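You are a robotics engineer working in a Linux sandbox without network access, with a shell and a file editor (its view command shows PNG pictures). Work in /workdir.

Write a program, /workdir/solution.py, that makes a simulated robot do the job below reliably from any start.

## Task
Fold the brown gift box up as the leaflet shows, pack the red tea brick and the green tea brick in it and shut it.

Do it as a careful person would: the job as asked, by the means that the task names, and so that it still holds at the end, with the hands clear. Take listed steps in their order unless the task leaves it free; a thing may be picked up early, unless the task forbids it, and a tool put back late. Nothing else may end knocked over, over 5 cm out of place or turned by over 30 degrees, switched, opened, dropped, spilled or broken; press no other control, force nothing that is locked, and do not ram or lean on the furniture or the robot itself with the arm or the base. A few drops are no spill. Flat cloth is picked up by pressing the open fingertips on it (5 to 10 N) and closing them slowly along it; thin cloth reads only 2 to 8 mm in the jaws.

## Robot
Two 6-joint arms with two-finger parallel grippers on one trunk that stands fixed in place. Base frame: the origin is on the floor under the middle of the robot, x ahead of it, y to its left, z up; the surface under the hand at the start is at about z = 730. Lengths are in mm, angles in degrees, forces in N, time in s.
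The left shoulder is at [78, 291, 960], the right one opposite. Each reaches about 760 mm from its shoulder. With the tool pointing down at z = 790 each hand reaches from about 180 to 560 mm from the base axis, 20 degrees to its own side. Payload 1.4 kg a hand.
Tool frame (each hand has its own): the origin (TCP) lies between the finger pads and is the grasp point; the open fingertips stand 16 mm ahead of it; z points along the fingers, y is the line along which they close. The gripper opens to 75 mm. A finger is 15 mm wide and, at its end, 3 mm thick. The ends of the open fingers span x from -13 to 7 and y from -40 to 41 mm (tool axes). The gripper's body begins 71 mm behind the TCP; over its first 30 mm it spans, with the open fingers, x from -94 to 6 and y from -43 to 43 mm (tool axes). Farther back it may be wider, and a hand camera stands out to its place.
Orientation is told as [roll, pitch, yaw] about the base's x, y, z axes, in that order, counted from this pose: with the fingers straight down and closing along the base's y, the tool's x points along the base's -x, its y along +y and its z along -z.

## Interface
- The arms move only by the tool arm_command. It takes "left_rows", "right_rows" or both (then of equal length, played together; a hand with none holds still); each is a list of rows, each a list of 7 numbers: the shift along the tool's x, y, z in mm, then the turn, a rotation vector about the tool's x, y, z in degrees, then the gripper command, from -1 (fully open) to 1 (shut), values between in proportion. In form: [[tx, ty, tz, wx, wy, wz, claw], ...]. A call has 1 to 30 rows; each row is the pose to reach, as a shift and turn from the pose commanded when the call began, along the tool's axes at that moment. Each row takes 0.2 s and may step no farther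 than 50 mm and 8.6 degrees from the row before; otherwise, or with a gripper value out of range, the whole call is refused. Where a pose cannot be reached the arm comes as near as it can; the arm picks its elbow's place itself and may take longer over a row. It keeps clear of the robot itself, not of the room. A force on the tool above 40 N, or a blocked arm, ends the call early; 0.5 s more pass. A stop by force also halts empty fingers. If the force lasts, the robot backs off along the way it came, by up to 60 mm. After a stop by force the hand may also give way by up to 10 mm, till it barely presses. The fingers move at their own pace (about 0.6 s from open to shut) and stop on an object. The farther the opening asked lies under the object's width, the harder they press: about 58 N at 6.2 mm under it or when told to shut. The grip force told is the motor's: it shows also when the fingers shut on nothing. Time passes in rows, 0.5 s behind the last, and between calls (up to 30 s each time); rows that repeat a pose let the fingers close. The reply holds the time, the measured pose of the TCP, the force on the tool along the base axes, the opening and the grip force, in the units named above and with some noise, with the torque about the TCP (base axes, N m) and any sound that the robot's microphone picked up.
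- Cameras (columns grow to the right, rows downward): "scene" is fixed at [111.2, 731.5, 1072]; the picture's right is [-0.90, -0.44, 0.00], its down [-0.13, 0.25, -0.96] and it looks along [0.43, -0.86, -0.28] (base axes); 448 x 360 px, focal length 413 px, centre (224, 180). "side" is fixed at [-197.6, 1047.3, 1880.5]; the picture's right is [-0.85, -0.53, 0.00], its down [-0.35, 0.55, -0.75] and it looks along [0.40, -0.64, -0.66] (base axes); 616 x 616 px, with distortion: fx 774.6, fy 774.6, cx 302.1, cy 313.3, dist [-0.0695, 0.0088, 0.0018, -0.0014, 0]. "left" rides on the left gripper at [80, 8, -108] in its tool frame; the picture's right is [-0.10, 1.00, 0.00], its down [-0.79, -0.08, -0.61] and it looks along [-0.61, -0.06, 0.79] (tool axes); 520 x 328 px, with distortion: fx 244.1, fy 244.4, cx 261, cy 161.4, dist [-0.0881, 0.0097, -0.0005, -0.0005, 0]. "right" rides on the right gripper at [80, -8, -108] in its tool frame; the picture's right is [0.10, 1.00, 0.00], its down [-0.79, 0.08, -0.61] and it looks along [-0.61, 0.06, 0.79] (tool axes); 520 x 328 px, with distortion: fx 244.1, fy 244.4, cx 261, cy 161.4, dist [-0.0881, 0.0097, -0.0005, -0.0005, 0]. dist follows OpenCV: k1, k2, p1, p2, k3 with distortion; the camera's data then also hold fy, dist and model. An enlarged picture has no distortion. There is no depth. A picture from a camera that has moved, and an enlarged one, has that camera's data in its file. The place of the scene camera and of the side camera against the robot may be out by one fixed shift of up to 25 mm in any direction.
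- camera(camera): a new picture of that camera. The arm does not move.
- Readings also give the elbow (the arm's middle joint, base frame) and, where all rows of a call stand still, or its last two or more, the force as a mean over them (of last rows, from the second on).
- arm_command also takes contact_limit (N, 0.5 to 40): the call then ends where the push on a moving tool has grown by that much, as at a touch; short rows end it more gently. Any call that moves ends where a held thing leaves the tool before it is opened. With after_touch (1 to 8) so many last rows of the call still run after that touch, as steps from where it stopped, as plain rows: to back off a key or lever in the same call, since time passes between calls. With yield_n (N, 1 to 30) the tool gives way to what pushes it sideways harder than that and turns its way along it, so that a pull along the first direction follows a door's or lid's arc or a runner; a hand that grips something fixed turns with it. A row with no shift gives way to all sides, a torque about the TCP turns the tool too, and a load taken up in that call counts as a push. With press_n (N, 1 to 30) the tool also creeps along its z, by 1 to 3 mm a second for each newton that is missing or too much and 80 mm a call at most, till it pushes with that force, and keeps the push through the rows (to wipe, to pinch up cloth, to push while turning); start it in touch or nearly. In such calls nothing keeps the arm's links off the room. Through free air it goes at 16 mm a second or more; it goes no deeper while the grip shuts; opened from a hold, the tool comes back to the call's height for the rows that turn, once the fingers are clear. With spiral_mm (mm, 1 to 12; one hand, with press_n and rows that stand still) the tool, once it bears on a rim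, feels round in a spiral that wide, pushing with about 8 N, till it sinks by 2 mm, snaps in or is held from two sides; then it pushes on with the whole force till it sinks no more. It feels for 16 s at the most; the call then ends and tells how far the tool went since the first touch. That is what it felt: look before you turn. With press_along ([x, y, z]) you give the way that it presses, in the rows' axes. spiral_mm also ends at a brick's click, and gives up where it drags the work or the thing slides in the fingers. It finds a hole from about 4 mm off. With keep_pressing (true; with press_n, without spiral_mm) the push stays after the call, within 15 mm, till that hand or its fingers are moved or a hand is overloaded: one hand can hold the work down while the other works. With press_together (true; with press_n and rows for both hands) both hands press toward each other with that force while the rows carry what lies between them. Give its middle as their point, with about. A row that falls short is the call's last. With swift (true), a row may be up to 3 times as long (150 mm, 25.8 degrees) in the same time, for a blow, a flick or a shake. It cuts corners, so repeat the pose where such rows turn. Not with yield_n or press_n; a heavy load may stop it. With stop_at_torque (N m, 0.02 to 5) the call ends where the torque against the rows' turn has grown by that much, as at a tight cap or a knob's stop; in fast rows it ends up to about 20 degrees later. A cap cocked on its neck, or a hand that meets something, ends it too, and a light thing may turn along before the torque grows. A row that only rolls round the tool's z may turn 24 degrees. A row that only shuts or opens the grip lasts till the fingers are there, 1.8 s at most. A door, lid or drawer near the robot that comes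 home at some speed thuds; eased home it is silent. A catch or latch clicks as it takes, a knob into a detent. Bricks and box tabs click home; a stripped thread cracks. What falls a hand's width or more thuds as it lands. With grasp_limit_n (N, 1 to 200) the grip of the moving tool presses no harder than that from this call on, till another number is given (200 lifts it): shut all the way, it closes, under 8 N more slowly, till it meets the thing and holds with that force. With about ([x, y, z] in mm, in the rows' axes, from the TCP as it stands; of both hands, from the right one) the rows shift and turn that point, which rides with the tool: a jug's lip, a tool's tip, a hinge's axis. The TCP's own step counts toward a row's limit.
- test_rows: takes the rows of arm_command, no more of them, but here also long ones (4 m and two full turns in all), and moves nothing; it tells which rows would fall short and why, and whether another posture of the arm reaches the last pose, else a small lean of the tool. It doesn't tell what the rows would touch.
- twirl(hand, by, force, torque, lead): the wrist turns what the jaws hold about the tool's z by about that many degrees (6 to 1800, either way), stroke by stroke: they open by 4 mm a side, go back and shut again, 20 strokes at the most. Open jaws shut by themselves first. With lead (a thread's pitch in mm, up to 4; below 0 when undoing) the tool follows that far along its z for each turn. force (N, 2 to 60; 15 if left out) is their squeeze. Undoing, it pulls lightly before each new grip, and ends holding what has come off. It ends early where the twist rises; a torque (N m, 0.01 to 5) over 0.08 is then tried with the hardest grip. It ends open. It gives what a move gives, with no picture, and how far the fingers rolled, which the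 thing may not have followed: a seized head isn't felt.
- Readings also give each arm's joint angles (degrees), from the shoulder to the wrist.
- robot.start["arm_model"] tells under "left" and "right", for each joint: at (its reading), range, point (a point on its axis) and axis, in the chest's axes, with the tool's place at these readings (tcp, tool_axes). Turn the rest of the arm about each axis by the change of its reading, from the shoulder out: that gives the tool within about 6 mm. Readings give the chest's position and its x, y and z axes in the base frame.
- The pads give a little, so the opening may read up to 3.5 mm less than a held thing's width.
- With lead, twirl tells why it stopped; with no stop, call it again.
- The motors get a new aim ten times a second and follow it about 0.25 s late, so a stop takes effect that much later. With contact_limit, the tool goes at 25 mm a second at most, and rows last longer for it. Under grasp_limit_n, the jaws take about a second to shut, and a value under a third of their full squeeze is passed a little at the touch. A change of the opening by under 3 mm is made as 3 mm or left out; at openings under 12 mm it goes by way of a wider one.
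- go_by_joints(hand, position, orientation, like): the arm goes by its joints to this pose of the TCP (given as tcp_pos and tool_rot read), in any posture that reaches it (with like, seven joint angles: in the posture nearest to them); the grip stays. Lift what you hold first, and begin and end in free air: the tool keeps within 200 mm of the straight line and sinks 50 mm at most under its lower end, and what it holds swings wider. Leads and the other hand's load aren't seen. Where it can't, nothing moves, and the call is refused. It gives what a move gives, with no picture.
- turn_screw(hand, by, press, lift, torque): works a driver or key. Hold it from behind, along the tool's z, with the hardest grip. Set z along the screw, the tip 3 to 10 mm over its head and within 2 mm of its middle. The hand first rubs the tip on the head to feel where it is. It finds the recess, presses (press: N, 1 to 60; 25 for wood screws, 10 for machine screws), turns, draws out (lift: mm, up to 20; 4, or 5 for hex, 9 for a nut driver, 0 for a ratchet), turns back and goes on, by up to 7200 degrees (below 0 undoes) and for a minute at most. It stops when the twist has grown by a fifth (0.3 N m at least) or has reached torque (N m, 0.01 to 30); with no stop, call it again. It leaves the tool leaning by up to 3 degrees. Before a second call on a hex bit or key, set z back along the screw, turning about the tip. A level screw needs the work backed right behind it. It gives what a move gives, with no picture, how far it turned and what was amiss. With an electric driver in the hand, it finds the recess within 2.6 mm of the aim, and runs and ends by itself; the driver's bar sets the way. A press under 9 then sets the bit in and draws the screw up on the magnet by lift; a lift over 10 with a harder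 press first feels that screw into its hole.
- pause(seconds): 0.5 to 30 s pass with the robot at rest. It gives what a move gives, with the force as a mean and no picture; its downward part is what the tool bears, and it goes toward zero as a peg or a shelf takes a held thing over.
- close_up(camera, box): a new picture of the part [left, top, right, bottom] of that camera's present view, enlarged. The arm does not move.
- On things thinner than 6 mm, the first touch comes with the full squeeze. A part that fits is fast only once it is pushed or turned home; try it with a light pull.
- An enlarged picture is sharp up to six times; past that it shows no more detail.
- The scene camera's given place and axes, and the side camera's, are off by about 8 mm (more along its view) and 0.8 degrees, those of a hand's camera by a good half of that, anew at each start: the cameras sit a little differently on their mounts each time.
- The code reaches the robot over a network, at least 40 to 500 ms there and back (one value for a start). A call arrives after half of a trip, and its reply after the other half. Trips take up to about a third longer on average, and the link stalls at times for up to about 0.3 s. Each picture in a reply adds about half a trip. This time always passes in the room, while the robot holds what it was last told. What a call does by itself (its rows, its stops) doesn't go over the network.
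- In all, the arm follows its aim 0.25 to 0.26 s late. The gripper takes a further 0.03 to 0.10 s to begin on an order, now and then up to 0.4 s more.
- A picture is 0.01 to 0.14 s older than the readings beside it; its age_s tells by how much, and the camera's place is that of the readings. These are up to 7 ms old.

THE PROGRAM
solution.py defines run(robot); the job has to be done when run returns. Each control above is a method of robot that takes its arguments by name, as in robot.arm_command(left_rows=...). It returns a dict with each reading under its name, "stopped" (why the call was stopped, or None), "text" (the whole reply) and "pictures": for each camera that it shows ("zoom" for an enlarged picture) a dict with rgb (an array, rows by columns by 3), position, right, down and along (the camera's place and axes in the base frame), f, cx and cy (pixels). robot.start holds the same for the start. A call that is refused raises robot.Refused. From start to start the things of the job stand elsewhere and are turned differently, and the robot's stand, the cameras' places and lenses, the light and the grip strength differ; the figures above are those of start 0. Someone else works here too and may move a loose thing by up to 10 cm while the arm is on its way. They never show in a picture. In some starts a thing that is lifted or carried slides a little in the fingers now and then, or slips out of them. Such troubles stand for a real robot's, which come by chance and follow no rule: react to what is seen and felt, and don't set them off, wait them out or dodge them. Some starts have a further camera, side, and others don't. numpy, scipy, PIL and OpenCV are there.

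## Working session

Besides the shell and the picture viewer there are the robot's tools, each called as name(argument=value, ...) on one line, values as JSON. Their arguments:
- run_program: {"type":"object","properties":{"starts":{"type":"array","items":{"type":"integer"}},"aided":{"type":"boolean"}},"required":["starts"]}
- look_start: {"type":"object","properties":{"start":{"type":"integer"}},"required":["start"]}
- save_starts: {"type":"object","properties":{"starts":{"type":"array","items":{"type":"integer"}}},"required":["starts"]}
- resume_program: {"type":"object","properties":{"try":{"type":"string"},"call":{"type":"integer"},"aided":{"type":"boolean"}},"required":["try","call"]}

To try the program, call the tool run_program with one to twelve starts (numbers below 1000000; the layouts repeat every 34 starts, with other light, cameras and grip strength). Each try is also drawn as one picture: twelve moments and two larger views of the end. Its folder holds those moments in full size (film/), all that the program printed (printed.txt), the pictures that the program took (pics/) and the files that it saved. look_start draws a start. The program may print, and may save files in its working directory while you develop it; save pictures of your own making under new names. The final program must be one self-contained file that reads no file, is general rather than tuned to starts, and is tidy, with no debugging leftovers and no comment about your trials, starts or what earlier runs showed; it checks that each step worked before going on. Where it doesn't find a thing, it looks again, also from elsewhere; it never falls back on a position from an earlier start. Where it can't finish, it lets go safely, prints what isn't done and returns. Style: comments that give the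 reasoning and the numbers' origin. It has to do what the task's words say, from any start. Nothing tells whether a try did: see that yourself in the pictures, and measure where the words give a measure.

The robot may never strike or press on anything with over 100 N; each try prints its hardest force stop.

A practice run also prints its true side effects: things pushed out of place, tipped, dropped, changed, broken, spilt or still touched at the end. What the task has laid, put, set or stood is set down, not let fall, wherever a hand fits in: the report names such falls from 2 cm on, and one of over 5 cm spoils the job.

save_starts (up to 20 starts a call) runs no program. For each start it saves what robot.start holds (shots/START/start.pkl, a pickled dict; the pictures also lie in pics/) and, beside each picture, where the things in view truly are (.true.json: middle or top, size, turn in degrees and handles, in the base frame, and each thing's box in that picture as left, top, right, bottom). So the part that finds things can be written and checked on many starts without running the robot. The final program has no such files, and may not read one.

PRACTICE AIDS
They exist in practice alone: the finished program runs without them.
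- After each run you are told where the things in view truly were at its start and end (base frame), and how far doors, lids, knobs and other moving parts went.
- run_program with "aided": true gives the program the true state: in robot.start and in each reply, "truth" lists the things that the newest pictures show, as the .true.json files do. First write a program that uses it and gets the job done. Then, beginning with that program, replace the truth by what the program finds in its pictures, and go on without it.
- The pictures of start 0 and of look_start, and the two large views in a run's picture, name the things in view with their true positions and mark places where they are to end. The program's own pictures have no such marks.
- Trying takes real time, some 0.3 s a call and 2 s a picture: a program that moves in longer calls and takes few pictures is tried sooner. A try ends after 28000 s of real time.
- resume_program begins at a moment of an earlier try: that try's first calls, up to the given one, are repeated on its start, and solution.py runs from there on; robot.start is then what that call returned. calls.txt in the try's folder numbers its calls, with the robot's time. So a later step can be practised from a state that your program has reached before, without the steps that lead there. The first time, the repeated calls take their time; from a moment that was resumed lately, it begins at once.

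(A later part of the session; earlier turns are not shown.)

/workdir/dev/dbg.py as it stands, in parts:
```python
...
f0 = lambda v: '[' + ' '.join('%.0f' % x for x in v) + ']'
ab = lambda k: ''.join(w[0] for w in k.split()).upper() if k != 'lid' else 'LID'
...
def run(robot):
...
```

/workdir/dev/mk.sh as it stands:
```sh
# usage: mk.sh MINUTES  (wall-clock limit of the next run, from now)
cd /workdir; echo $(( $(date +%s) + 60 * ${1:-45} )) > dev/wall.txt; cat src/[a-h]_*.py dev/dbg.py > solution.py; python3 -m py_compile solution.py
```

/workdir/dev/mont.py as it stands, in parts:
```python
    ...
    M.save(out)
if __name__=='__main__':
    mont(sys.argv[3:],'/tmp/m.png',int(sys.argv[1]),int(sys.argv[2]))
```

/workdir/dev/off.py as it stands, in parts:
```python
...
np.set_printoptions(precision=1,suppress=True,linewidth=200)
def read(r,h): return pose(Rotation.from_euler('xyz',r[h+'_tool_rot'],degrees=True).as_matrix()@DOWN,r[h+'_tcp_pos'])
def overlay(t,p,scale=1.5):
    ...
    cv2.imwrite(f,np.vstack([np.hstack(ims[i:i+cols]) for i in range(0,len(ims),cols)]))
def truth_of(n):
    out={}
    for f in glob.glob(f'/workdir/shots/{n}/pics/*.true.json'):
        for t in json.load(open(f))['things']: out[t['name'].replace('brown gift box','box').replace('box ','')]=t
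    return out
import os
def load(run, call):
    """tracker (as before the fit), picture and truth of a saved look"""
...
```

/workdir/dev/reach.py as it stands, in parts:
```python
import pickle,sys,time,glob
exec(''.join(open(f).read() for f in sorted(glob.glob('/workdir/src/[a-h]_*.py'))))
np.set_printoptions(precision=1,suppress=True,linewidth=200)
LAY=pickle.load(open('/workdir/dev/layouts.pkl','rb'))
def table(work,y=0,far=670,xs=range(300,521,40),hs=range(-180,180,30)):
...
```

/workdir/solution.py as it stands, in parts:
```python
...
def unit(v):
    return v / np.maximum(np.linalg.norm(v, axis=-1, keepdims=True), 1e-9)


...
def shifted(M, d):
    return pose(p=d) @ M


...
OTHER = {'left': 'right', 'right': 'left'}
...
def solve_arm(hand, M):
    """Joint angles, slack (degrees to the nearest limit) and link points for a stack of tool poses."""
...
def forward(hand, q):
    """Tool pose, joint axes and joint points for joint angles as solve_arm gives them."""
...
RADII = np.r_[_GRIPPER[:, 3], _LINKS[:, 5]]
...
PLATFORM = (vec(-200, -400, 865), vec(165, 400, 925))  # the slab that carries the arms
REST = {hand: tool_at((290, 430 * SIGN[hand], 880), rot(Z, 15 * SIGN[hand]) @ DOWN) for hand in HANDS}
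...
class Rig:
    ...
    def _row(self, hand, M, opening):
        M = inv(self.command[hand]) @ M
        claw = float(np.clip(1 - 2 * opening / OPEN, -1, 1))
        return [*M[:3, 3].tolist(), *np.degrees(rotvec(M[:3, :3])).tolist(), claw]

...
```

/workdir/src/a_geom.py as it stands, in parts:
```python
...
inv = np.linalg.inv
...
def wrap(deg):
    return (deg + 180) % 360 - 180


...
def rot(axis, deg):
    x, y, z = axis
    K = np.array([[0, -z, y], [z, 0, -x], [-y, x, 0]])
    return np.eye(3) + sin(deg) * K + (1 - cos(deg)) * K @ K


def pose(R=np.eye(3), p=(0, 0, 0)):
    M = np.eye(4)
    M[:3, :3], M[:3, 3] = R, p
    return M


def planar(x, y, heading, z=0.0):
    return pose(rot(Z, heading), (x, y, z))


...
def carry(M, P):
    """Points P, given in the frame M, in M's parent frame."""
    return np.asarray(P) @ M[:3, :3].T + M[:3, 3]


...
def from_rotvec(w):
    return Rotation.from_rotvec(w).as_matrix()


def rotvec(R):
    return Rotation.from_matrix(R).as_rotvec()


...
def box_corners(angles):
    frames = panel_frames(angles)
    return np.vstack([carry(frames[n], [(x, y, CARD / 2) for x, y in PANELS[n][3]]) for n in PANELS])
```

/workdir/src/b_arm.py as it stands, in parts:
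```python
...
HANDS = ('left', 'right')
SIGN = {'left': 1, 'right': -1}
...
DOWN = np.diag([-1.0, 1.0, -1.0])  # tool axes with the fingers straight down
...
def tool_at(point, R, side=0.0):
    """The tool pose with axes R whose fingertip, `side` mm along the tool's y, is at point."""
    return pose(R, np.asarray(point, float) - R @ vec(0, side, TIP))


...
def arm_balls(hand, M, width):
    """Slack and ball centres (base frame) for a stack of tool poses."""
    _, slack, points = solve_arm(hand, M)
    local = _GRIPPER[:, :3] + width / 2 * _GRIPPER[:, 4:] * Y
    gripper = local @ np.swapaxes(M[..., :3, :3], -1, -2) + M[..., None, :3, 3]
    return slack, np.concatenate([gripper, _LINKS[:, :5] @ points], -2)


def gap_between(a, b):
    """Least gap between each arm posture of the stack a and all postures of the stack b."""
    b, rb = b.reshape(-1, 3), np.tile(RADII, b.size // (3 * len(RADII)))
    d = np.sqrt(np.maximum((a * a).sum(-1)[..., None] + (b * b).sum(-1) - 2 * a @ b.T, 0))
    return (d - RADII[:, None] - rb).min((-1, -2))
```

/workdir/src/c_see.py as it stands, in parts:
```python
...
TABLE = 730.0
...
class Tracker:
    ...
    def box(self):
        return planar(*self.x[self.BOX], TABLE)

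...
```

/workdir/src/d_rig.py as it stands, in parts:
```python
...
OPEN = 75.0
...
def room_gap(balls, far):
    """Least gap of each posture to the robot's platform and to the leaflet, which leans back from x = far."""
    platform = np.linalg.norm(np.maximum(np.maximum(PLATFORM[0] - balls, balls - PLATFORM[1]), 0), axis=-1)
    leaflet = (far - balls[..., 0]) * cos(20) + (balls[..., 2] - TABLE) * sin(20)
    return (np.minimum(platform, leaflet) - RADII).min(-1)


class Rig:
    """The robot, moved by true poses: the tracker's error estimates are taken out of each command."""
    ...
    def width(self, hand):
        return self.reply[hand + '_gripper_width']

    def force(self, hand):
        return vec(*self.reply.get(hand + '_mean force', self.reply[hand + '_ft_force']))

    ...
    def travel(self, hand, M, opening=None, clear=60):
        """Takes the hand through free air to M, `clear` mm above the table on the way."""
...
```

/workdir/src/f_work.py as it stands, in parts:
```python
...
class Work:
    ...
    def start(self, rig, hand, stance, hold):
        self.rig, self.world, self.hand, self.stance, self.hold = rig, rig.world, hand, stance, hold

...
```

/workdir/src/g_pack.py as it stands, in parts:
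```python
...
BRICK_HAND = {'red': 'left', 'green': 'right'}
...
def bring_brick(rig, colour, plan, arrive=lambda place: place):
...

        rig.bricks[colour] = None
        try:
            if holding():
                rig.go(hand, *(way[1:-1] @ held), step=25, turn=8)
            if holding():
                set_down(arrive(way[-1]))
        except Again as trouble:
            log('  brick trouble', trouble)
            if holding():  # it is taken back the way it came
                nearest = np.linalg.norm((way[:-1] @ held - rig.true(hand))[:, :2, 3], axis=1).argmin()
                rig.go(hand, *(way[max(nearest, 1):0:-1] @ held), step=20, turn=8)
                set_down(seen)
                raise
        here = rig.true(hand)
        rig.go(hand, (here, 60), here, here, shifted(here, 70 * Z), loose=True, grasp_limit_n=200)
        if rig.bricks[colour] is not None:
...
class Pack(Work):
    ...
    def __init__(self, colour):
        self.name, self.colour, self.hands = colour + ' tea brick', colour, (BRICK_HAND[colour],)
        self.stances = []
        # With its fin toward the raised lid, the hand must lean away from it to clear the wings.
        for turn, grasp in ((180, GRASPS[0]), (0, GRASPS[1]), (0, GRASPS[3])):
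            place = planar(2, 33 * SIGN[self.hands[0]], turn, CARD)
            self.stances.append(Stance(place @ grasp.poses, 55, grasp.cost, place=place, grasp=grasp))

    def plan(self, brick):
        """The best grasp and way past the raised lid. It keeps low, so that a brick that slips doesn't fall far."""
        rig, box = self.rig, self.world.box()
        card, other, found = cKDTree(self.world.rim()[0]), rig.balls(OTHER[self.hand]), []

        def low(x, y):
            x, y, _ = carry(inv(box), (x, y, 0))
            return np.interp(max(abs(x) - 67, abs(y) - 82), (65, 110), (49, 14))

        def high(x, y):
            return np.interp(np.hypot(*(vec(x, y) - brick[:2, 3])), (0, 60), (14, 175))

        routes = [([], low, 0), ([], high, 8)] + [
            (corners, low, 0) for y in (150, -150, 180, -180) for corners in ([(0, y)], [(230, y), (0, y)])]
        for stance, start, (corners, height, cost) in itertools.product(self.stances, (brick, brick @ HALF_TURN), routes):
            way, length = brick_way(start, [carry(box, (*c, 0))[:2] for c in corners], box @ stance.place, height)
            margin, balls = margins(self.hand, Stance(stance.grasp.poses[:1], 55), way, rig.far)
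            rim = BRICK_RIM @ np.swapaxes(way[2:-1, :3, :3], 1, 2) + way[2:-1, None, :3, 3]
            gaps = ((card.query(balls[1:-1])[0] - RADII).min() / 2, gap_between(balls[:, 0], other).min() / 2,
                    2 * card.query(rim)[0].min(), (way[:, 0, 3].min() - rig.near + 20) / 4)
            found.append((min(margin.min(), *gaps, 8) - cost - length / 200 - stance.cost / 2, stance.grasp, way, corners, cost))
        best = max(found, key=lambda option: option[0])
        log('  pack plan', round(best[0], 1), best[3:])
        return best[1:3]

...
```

```bash
cd /workdir; cat > dev/dry.py <<'E'
"""kinematic dry run of the whole job on the saved layouts: python3 dev/dry.py 0 1 2 ..."""
import sys,pickle,glob,time,os
os.environ['OMP_NUM_THREADS']=os.environ['OPENBLAS_NUM_THREADS']='1'
exec(''.join(open(f).read() for f in sorted(glob.glob('/workdir/src/[a-h]_*.py'))))
exec(open('/workdir/dev/off.py').read().split('def truth_of')[1].split('import os')[0].join(['import json\ndef truth_of','']))
LAY=pickle.load(open('/workdir/dev/layouts.pkl','rb'))
f1=f0=lambda v:'['+' '.join('%.0f'%x for x in v)+']'; ab=lambda k:''.join(w[0] for w in k.split()).upper()
V=os.environ.get('V'); out=[]
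def log(*a):
    s=' '.join(map(str,a))
    if V: print(s)
    if a[0]=='WORK': out.append(f'{ab(a[1])}{a[2][0]}{a[3]}')
    elif a[0]=='move': out.append(f'>{a[3]}{a[4]}'+(f'/{a[2]}' if a[2]<21 else ''))
    elif a[0] in ('STUCK','  route','  brick trouble'): out.append('!'+s.strip())
    elif a[0]=='  pack plan': out.append(f'({a[1]:.0f})')
def st(*a):
    if a[0]=='AGAIN': out.append('!'+' '.join(a[1:]))
def snap(v): pass
def mark(n):
    r=Dev.robot
    if r.worst[0]<2 or r.worst[1]<22 or r.worst[2]<0: out.append('{s%.0f g%.0f r%.0f}'%tuple(r.worst))
    r.worst=[99,999,999]
class Dev: pass
class Fake:
    class Refused(Exception): pass
    def __init__(s,n):
        s.start=pickle.load(open(f'/workdir/shots/{n}/start.pkl','rb')); s.t=0; s.calls=0; s.worst=[99,999,999]
        s.M={h:pose(Rotation.from_euler('xyz',s.start[h+'_tool_rot'],degrees=True).as_matrix()@DOWN,s.start[h+'_tcp_pos']) for h in HANDS}
        s.w={h:75 for h in HANDS}; s.limit=200; s.stay={h:None for h in HANDS}
    def reply(s,text=''):
        r=dict(time=s.t,text=text,stopped=None)
        for h in HANDS:
            r[h+'_tcp_pos']=s.M[h][:3,3].tolist(); r[h+'_tool_rot']=Rotation.from_matrix(s.M[h][:3,:3]@DOWN.T).as_euler('xyz',degrees=True).tolist()
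            r[h+'_gripper_width']=s.w[h]; r[h+'_ft_force']=[0,0,25]
        return r
    def pause(s,seconds): s.t+=seconds+.5; return s.reply()
    def arm_command(s,grasp_limit_n=None,**k):
        s.calls+=1; base=dict(s.M); n=len(next(iter(k.values()))); s.t+=1.2+.2*n
        for i in range(n):
            new=dict(s.M)
            for h in HANDS:
                if h+'_rows' in k:
                    r=k[h+'_rows'][i]; new[h]=base[h]@pose(from_rotvec(np.radians(r[3:6])),r[:3]); d=inv(s.M[h])@new[h]
                    assert np.linalg.norm(d[:3,3])<50 and np.degrees(np.linalg.norm(rotvec(d[:3,:3])))<8.6, 'row too long'
                    w=(1-r[6])*37.5
                    if w>0: s.stay[h]=None
                    elif grasp_limit_n and grasp_limit_n<200 and s.stay[h] is None: s.stay[h]={12.5:s.w[h],35:47}.get(grasp_limit_n,2)
                    s.w[h]=w if s.stay[h] is None else s.stay[h]
            B={h:arm_balls(h,new[h],s.w[h]) for h in HANDS}
            slack=min(B[h][0] for h in HANDS); gap=gap_between(B['left'][1],B['right'][1]); room=min(room_gap(B[h][1],Dev.rig.far) for h in HANDS)
            s.worst=[min(a,b) for a,b in zip(s.worst,(slack,gap,room))]
            if slack<-3 or gap<0: return s.reply(f'out of reach, approached as far as the arm can: row {i+1} (slack {slack:.0f} gap {gap:.0f} short by 9 mm and 9 degrees)')
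            s.M=new
        return s.reply()
Rig.look=lambda s,v,shapes=():1
Rig.picture=lambda s,v:None
Rig.last_picture=None
def see_brick(rig,p,colour):
    return Dev.bricks[colour] if rig.bricks.get(colour) is None else rig.bricks[colour]
def overlook(rig,h,shapes=()):
    for hand in HANDS: rig.travel(hand,tool_at((290,190*SIGN[hand],980),rot(Z,-15*SIGN[hand])@DOWN),OPEN)
_survey=survey
def survey(rig):
    Dev.rig=rig; rig.bricks={}; tr=truth_of(Dev.n); b=tr['box']
    Dev.bricks={c:planar(*tr[c+' tea brick']['centre'][:2],tr[c+' tea brick']['yaw']+90,TABLE) for c in BRICK_HAND}
    overlook(rig,0); rig.world.x[:3]=*b['centre'][:2],b['yaw']+90
    corners=carry(rig.world.box(),box_corners({})); rig.near,rig.far=corners[:,0].min(),corners[:,0].max()+10
    rig.bricks=dict(Dev.bricks); out.append(f'{f0(wrap(rig.world.x[:3]*(0,0,1))+rig.world.x[:3]*(1,1,0))} n{rig.near:.0f} f{rig.far:.0f}')
if __name__=='__main__':
  for n in map(int,sys.argv[1:]):
    Dev.n=n; Dev.robot=Fake(n); out.clear(); t0=time.process_time()
    run(Dev.robot); print(n,' '.join(out),f'T{Dev.robot.t:.0f} c{Dev.robot.calls} cpu{time.process_time()-t0:.0f}',flush=True)
E
(timeout 300 python3 dev/dry.py 0 1 2 > /tmp/o1 2>&1 & timeout 300 python3 dev/dry.py 19 3 4 > /tmp/o2 2>&1; wait); tail -n 12 /tmp/o1 /tmp/o2 | cut -c1-900
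```

```text
==> /tmp/o1 <==
0 [387 59 -1] n233 f657 RWTRBLl15 RWTGBLr15 LSl15 >[423 80]-60 RSl10 LFEl13 >[363 80]-90 RFEl12 IWl15 FWl12 Tl14 RBEl11 >[283 -160]30/16 >[283 -160]30 LBEl6 {s21 g14 r29} LLWr10 !route left -2 {s20 g14 r57} RLWr10 >[323 -80]75 LFl15 BWl12 RTBl15 (-6) GTBr13 (5) Ll13 {s26 g12 r32} T1257 c419 cpu9
1 [438 -6 16] n273 f714 RWTRBLl15 RWTGBLr15 RSr12 >[423 -80]60 LSr10 RFEr13 >[363 -80]90 LFEr12 IWr15 FWr12 Tr14 LBEr11 >[563 120]-135/9 >[563 120]-135 RBEl12 RLWr10 LFl10 >[343 80]60 LLWl10 BWl12 RTBl15 (-3) GTBr13 (4) Ll5 {s10 g12 r11} T1288 c421 cpu7
2 [390 7 -18] n224 f665 RWTRBLl15 RWTGBLr15 LSl15 >[414 160]-120 RSl8 RFEl15 LFEl10 IWl15 FWl10 Tl12 RBEl12 >[474 0]105 LBEr12 LFl12 LLWl9 >[334 -80]-60 RLWr9 BWr12 GTBr15 (-3) RTBl13 (4) >[334 -80]-75 Lr13 {s17 g14 r42} T1274 c419 cpu7

==> /tmp/o2 <==
Stopped: the right lid wing is out of reach. Not done: right lid wing, lid flap, back wall, red tea brick, green tea brick, lid
19 [450 32 -136] n221 f621 RWTRBLl15 RWTGBLr15 RSr0 >[411 -160]120 LSr8 LFEr15 RFEr10 IWr15 FWr10 Tr12 LBEr12 >[271 160]-30/16 >[271 160]-30/2 >[271 160]-30/1 RBEr12 LLWl12 >[331 -40]-60/1 >[331 -40]-60/1 >[331 -40]-60/1 RLWl-24 !STUCK the right lid wing is out of reach T858 c284 cpu8
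3 [438 7 0] n285 f707 RWTRBLl15 RWTGBLr15 LSl10 RSr10 >[395 40]75 RFEr13 >[395 40]105 LFEr12 IWr12 FWr12 Tr14 {s19 g20 r68} LBEr12 >[475 0]-105/20 >[475 0]-105 RBEl12 LFr12 RLWr9 >[335 80]60 LLWl10 BWl12 RTBl15 (-3) GTBr13 (4) >[335 80]75 Ll13 {s16 g14 r43} T1295 c428 cpu11
4 [446 37 1] n292 f716 RWTRBLl15 RWTGBLr15 LSl12 >[422 80]-60 RSl10 LFEl13 >[362 80]-90 RFEl12 IWl15 FWl12 Tl14 RBEl11 >[562 -120]135/9 >[562 -120]135 LBEr12 LLWl10 LFr10 >[342 -80]-60 RLWr10 BWr12 GTBr15 (-3) RTBl13 (4) Lr5 {s11 g12 r11} T1286 c420 cpu9
```

```bash
cd /workdir
cat > /tmp/collect.py <<'E'
import sys
src=open('/workdir/dev/dry.py').read().replace("if __name__=='__main__':","if 0:").replace("            s.worst=[min(a,b)","            plat=min(room_gap(B[h][1],2000) for h in HANDS); REC.append((s.calls,Dev.n,gap,plat,dict(new),dict(s.w),[o for o in out if o[0] not in '{(!'][-1] if out else ''))\n            s.worst=[min(a,b)")
REC=[]; exec(src)
for n in map(int,sys.argv[2:]):
    Dev.n=n; Dev.robot=Fake(n); out.clear(); run(Dev.robot)
best={}
for r in REC:
    for kind,v in (('arm',r[2]),('body',r[3])):
        k=(kind,r[1],r[6])
        if v<(60 if kind=='arm' else 40) and (k not in best or v<best[k][0]): best[k]=(v,r[4],r[5])
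pickle.dump(best,open(sys.argv[1],'wb')); print(len(best))
E
(python3 /tmp/collect.py /tmp/p1.pkl 0 1 2 5 7 > /tmp/o1 2>&1 & python3 /tmp/collect.py /tmp/p2.pkl 3 4 6 8 9 > /tmp/o2 2>&1; wait); tail -n 3 /tmp/o1 /tmp/o2
cat > dev/x5.py <<'E'
import pickle
def run(robot):
    rig = Rig(robot); out = []
    cases = {**pickle.load(open('/tmp/p1.pkl', 'rb')), **pickle.load(open('/tmp/p2.pkl', 'rb'))}
    for hand in HANDS: rig.travel(hand, REST[hand], 20)
    for key, (v, M, w) in cases.items():
        B = {h: arm_balls(h, M[h], w[h])[1] for h in HANDS}
        if key[0] == 'arm':
            d = np.linalg.norm(B['left'][:, None] - B['right'][None], axis=-1) - RADII[:, None] - RADII
            i, j = np.unravel_index(d.argmin(), d.shape); u = unit(B['right'][j] - B['left'][i]); way = {'left': u / 2, 'right': -u / 2}
        else:
            gaps = {h: np.clip(B[h], *PLATFORM) - B[h] for h in HANDS}
            h = min(HANDS, key=lambda h: (np.linalg.norm(gaps[h], axis=1) - RADII).min()); i = (np.linalg.norm(gaps[h], axis=1) - RADII).argmin()
            way = {h: unit(gaps[h][i]), OTHER[h]: 0 * X}
        rows, poses = {}, {}
        for h in HANDS:
            first = shifted(M[h], -way[h] * (45 - v)); q0, q1 = solve_arm(h, rig.command[h])[0], solve_arm(h, first)[0]
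            poses[h] = [forward(h, q0 + (q1 - q0) * t)[0] for t in np.linspace(0, 1, 9)[1:]] + [shifted(first, way[h] * 4 * k) for k in range(1, 21)]
            rows[h + '_rows'] = [rig._row(h, P, w[h]) for P in poses[h]]
        try: text = robot.test_rows(**rows)['text']
        except robot.Refused as e: text = 'REFUSED ' + str(e)
        out.append((key, v, poses, w, text))
    pickle.dump(out, open('tests.pkl', 'wb'))
def log(*a): pass
E
cat src/[a-h]_*.py dev/x5.py > solution.py
```

```text
==> /tmp/o1 <==
Stopped: the left lid wing is out of reach. Not done: left lid wing, lid flap, back wall, red tea brick, green tea brick, lid
71

==> /tmp/o2 <==
80
```

run_program(starts=[0], aided=true)

```text
start 0: the program ran to its end; ended at 66 s after 153 calls; force stops 0; side effects: none; picture: runs/047_start0/film.png
truly, at the start (base frame, mm): brown gift box middle [387.0, 59.0, 731.0], turned -91.0 degrees; red tea brick middle [427.0, 240.0, 741.0], turned -72.0 degrees; brown gift box inside top [389.0, 59.0, 733.0], turned -91.0 degrees; green tea brick middle [433.0, -203.0, 741.0], turned 52.0 degrees; brown gift box right front ear middle [298.0, -41.0, 731.0], turned to -0.0 degrees (shut 90.0, open 0.0); brown gift box right side middle [385.0, -43.0, 731.0], turned to 0.0 degrees (shut 90.0, open 0.0); brown gift box front wall middle [301.0, 60.0, 731.0], turned to -0.0 degrees (shut 90.0, open 0.0); brown gift box wall top middle [278.0, 61.0, 731.0], turned to -0.0 degrees (shut 90.0, open 0.0); brown gift box right back ear middle [471.0, -44.0, 731.0], turned to 0.0 degrees (shut 90.0, open 0.0); brown gift box inner wall middle [255.0, 61.0, 731.0], turned to 0.0 degrees (shut 90.0, open 0.0); brown gift box left front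 ear middle [301.0, 161.0, 731.0], turned to -0.0 degrees (shut 90.0, open 0.0); brown gift box back wall middle [473.0, 57.0, 731.0], turned to -0.0 degrees (shut 90.0, open 0.0); brown gift box left side middle [389.0, 160.0, 731.0], turned to 0.0 degrees (shut 90.0, open 0.0); brown gift box right lid wing middle [555.0, -36.0, 731.0], turned to 0.0 degrees (shut 90.0, open 0.0); brown gift box lid middle [554.0, 55.0, 731.0], turned to 0.0 degrees (shut 90.0, open 0.0); brown gift box left back ear middle [474.0, 158.0, 731.0], turned to 0.0 degrees (shut 90.0, open 0.0)
truly, at the end (base frame, mm): brown gift box middle [387.0, 59.0, 731.0], turned -91.0 degrees; red tea brick middle [427.0, 240.0, 741.0], turned -72.0 degrees; brown gift box inside top [389.0, 59.0, 733.0], turned -91.0 degrees; green tea brick middle [433.0, -203.0, 741.0], turned 52.0 degrees; brown gift box left front ear middle [301.0, 161.0, 731.0], turned to -0.0 degrees (shut 90.0, open 0.0); brown gift box left side middle [389.0, 160.0, 731.0], turned to 0.0 degrees (shut 90.0, open 0.0); brown gift box left back ear middle [474.0, 158.0, 731.0], turned to 0.0 degrees (shut 90.0, open 0.0); brown gift box wall top middle [278.0, 61.0, 731.0], turned to -0.0 degrees (shut 90.0, open 0.0); brown gift box front wall middle [301.0, 60.0, 731.0], turned to -0.0 degrees (shut 90.0, open 0.0); brown gift box inner wall middle [255.0, 61.0, 731.0], turned to 0.0 degrees (shut 90.0, open 0.0); brown gift box left lid wing middle [558.0, 147.0, 731.0], turned to 0.0 degrees (shut 90.0, open 0.0); brown gift box right front ear middle [298.0, -41.0, 731.0], turned to -0.0 degrees (shut 90.0, open 0.0); brown gift box right side middle [385.0, -43.0, 731.0], turned to 0.0 degrees (shut 90.0, open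 0.0); brown gift box back wall middle [473.0, 57.0, 731.0], turned to -0.0 degrees (shut 90.0, open 0.0)
truly, parts that move: brown gift box right front ear turns from 90 (shut) to 0 (open) degrees: -0 at the start, -0 to -0 on the way, -0 at the end; brown gift box right side turns from 90 (shut) to 0 (open) degrees: 0 at the start, 0 to 0 on the way, 0 at the end; brown gift box front wall turns from 90 (shut) to 0 (open) degrees: -0 at the start, -0 to -0 on the way, -0 at the end; brown gift box wall top turns from 90 (shut) to 0 (open) degrees: -0 at the start, -0 to -0 on the way, -0 at the end; brown gift box right back ear turns from 90 (shut) to 0 (open) degrees: 0 at the start, 0 to 0 on the way, 0 at the end; brown gift box inner wall turns from 90 (shut) to 0 (open) degrees: 0 at the start, 0 to 0 on the way, 0 at the end; brown gift box left front ear turns from 90 (shut) to 0 (open) degrees: -0 at the start, -0 to -0 on the way, -0 at the end; brown gift box back wall turns from 90 (shut) to 0 (open) degrees: -0 at the start, -0 to -0 on the way, -0 at the end
```

```bash
cd /workdir; ls runs | tail -3; wc -l src/*.py dev/*.py
```

```text
045_start0
046_start0
047_start0
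   138 src/a_geom.py
   107 src/b_arm.py
   418 src/c_see.py
   232 src/d_rig.py
   101 src/e_plan.py
   750 src/f_work.py
   167 src/g_pack.py
   127 src/h_job.py
    89 dev/dbg.py
    72 dev/dry.py
    21 dev/e1.py
    17 dev/e10.py
    20 dev/e2.py
    20 dev/e3.py
    19 dev/e4.py
    20 dev/e5.py
    38 dev/e6.py
    64 dev/e7.py
    16 dev/e8.py
    23 dev/e9.py
    71 dev/f1.py
    31 dev/kin.py
    87 dev/lib0.py
   108 dev/lib1.py
    30 dev/model.py
    15 dev/mont.py
    40 dev/off.py
     8 dev/reach.py
     5 dev/sub.py
    28 dev/tips.py
    76 dev/vis0.py
    11 dev/x1.py
    22 dev/x2.py
    11 dev/x3.py
     9 dev/x4.py
    24 dev/x5.py
  3035 total
```

```bash
cd /workdir; cat dev/x5.py; cat src/b_arm.py
```

```text
import pickle
def run(robot):
    rig = Rig(robot); out = []
    cases = {**pickle.load(open('/tmp/p1.pkl', 'rb')), **pickle.load(open('/tmp/p2.pkl', 'rb'))}
    for hand in HANDS: rig.travel(hand, REST[hand], 20)
    for key, (v, M, w) in cases.items():
        B = {h: arm_balls(h, M[h], w[h])[1] for h in HANDS}
        if key[0] == 'arm':
            d = np.linalg.norm(B['left'][:, None] - B['right'][None], axis=-1) - RADII[:, None] - RADII
            i, j = np.unravel_index(d.argmin(), d.shape); u = unit(B['right'][j] - B['left'][i]); way = {'left': u / 2, 'right': -u / 2}
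        else:
            gaps = {h: np.clip(B[h], *PLATFORM) - B[h] for h in HANDS}
            h = min(HANDS, key=lambda h: (np.linalg.norm(gaps[h], axis=1) - RADII).min()); i = (np.linalg.norm(gaps[h], axis=1) - RADII).argmin()
            way = {h: unit(gaps[h][i]), OTHER[h]: 0 * X}
        rows, poses = {}, {}
        for h in HANDS:
            first = shifted(M[h], -way[h] * (45 - v)); q0, q1 = solve_arm(h, rig.command[h])[0], solve_arm(h, first)[0]
            poses[h] = [forward(h, q0 + (q1 - q0) * t)[0] for t in np.linspace(0, 1, 9)[1:]] + [shifted(first, way[h] * 4 * k) for k in range(1, 21)]
            rows[h + '_rows'] = [rig._row(h, P, w[h]) for P in poses[h]]
        try: text = robot.test_rows(**rows)['text']
        except robot.Refused as e: text = 'REFUSED ' + str(e)
        out.append((key, v, poses, w, text))
    pickle.dump(out, open('tests.pkl', 'wb'))
def log(*a): pass
# ---------------------------------------------------------------- the arms
# Link lengths and joint ranges are those of robot.start["arm_model"]: a yaw joint, three
# parallel pitch joints, and two wrist joints that meet in one point.
HANDS = ('left', 'right')
SIGN = {'left': 1, 'right': -1}
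OTHER = {'left': 'right', 'right': 'left'}
UPPER, FORE, LINK, ELBOW_BEND = 264.0, 252.2, 73.7, 13.8
WRIST = vec(-44, 0, -166.6)
JOINT_LOW = vec(-148, -88, -999, -88, 2, -118)
JOINT_HIGH = vec(173, 118, 175, 88, 178, 118)
STIFFNESS = vec(250, 400, 200, 25, 25, 8.5)  # N m / rad: motor torque over each joint's lag
DOWN = np.diag([-1.0, 1.0, -1.0])  # tool axes with the fingers straight down
TIP = 16.0  # the fingertips lie this far ahead of the TCP


def shoulder(hand):
    return vec(60, 300 * SIGN[hand], 960)


def tool_at(point, R, side=0.0):
    """The tool pose with axes R whose fingertip, `side` mm along the tool's y, is at point."""
    return pose(R, np.asarray(point, float) - R @ vec(0, side, TIP))


def solve_arm(hand, M):
    """Joint angles, slack (degrees to the nearest limit) and link points for a stack of tool poses."""
    R = M[..., :3, :3]
    wrist = M[..., :3, 3] + R @ WRIST
    d = wrist - shoulder(hand)
    out = unit(d * vec(1, 1, 0))
    across = np.cross(Z, out)
    pitch = np.arctan2((R[..., 2] * out).sum(-1), R[..., 2, 2]) % (2 * np.pi)
    link = np.sin(pitch)[..., None] * out + np.cos(pitch)[..., None] * Z
    normal = np.cross(across, link)
    top, root = wrist - LINK * link, shoulder(hand) + 20 * out
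    r, u = ((top - root) * out).sum(-1), (top - root)[..., 2]
    span = np.hypot(r, u)
    bend = np.arccos(np.clip((span ** 2 - UPPER ** 2 - FORE ** 2) / (2 * UPPER * FORE), -1, 1))
    lift = np.arctan2(r, u) - np.arctan2(FORE * np.sin(bend), UPPER + FORE * np.cos(bend))
    q = np.degrees(np.stack([
        -SIGN[hand] * np.arctan2(d[..., 1], d[..., 0]), lift, bend, pitch - lift - bend,
        np.arcsin(np.clip((R[..., 2] * across).sum(-1), -1, 1)),
        np.arctan2((R[..., 1] * normal).sum(-1), (R[..., 0] * normal).sum(-1))], -1))
    q = q + vec(0, 0, ELBOW_BEND, -ELBOW_BEND, 90, 0)
    slack = np.minimum(np.minimum(q - JOINT_LOW, JOINT_HIGH - q).min(-1), (UPPER + FORE - span) / 2)
    elbow = root + UPPER * (np.sin(lift)[..., None] * out + np.cos(lift)[..., None] * Z)
    return q, slack, np.stack([root, elbow, top, wrist, wrist - 55 * normal], -2)


def forward(hand, q):
    """Tool pose, joint axes and joint points for joint angles as solve_arm gives them."""
    out = vec(cos(q[0]), -SIGN[hand] * sin(q[0]), 0)
    across = np.cross(Z, out)

    def way(deg):
        return sin(deg) * out + cos(deg) * Z

    root = shoulder(hand) + 20 * out
    elbow = root + UPPER * way(q[1])
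    top = elbow + FORE * way(q[1] + q[2] - ELBOW_BEND)
    link = way(q[1] + q[2] + q[3])
    wrist = top + LINK * link
    normal = np.cross(across, link)
    z = sin(q[4]) * link - cos(q[4]) * across
    x = cos(q[5]) * normal - sin(q[5]) * np.cross(z, normal)
    R = np.c_[x, np.cross(z, x), z]
    return (pose(R, wrist - R @ WRIST), np.array([-SIGN[hand] * Z, across, across, across, -normal, -z]),
            np.array([shoulder(hand), root, elbow, top, wrist, wrist]))


def loaded(hand, M, force):
    """What to command so that the soft arm rests at M while its fingertips push with force."""
    if not np.any(force):
        return M
    q = solve_arm(hand, M)[0]
    rest, axes, points = forward(hand, q)
    torque = (axes * np.cross((carry(M, TIP * Z) - points) / 1000, force)).sum(1)
    return forward(hand, q + np.degrees(torque / STIFFNESS))[0] @ inv(rest) @ M


# The gripper as balls in the tool frame: x, y (for each side), z, radius, rides on a finger.
_GRIPPER = np.array([(x, s * y, z, r, s * rides) for s in (1, -1) for x, y, z, r, rides in (
    (-4, 2, -8, 11, 1), (-10, 5, -34, 16, 1), (-36, 5, -32, 14, 1), (-10, 9, -58, 16, 1), (-80, 9, -62, 16, 1),
    (-16, 20, -74, 23, 0), (-46, 20, -74, 23, 0), (-76, 20, -74, 23, 0))] + [
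    (-45, 0, -115, 34, 0), (-45, 0, -150, 34, 0), (-45, 0, -180, 34, 0),
    (85, 0, -123, 25, 0), (45, 0, -120, 12, 0), (15, 0, -120, 12, 0)], float)
# The links as balls: weights of (shoulder, elbow, forearm's end, wrist, wrist motor), radius.
_LINKS = np.array([(0, 0, 0, 0, 1, 38), (0, 0, .5, .5, 0, 38), (0, 0, 1, 0, 0, 42), (0, .25, .75, 0, 0, 40),
                   (0, .5, .5, 0, 0, 40), (0, .75, .25, 0, 0, 40), (0, 1, 0, 0, 0, 50)], float)
RADII = np.r_[_GRIPPER[:, 3], _LINKS[:, 5]]


def arm_balls(hand, M, width):
    """Slack and ball centres (base frame) for a stack of tool poses."""
    _, slack, points = solve_arm(hand, M)
    local = _GRIPPER[:, :3] + width / 2 * _GRIPPER[:, 4:] * Y
    gripper = local @ np.swapaxes(M[..., :3, :3], -1, -2) + M[..., None, :3, 3]
    return slack, np.concatenate([gripper, _LINKS[:, :5] @ points], -2)


def gap_between(a, b):
    """Least gap between each arm posture of the stack a and all postures of the stack b."""
    b, rb = b.reshape(-1, 3), np.tile(RADII, b.size // (3 * len(RADII)))
    d = np.sqrt(np.maximum((a * a).sum(-1)[..., None] + (b * b).sum(-1) - 2 * a @ b.T, 0))
    return (d - RADII[:, None] - rb).min((-1, -2))
```

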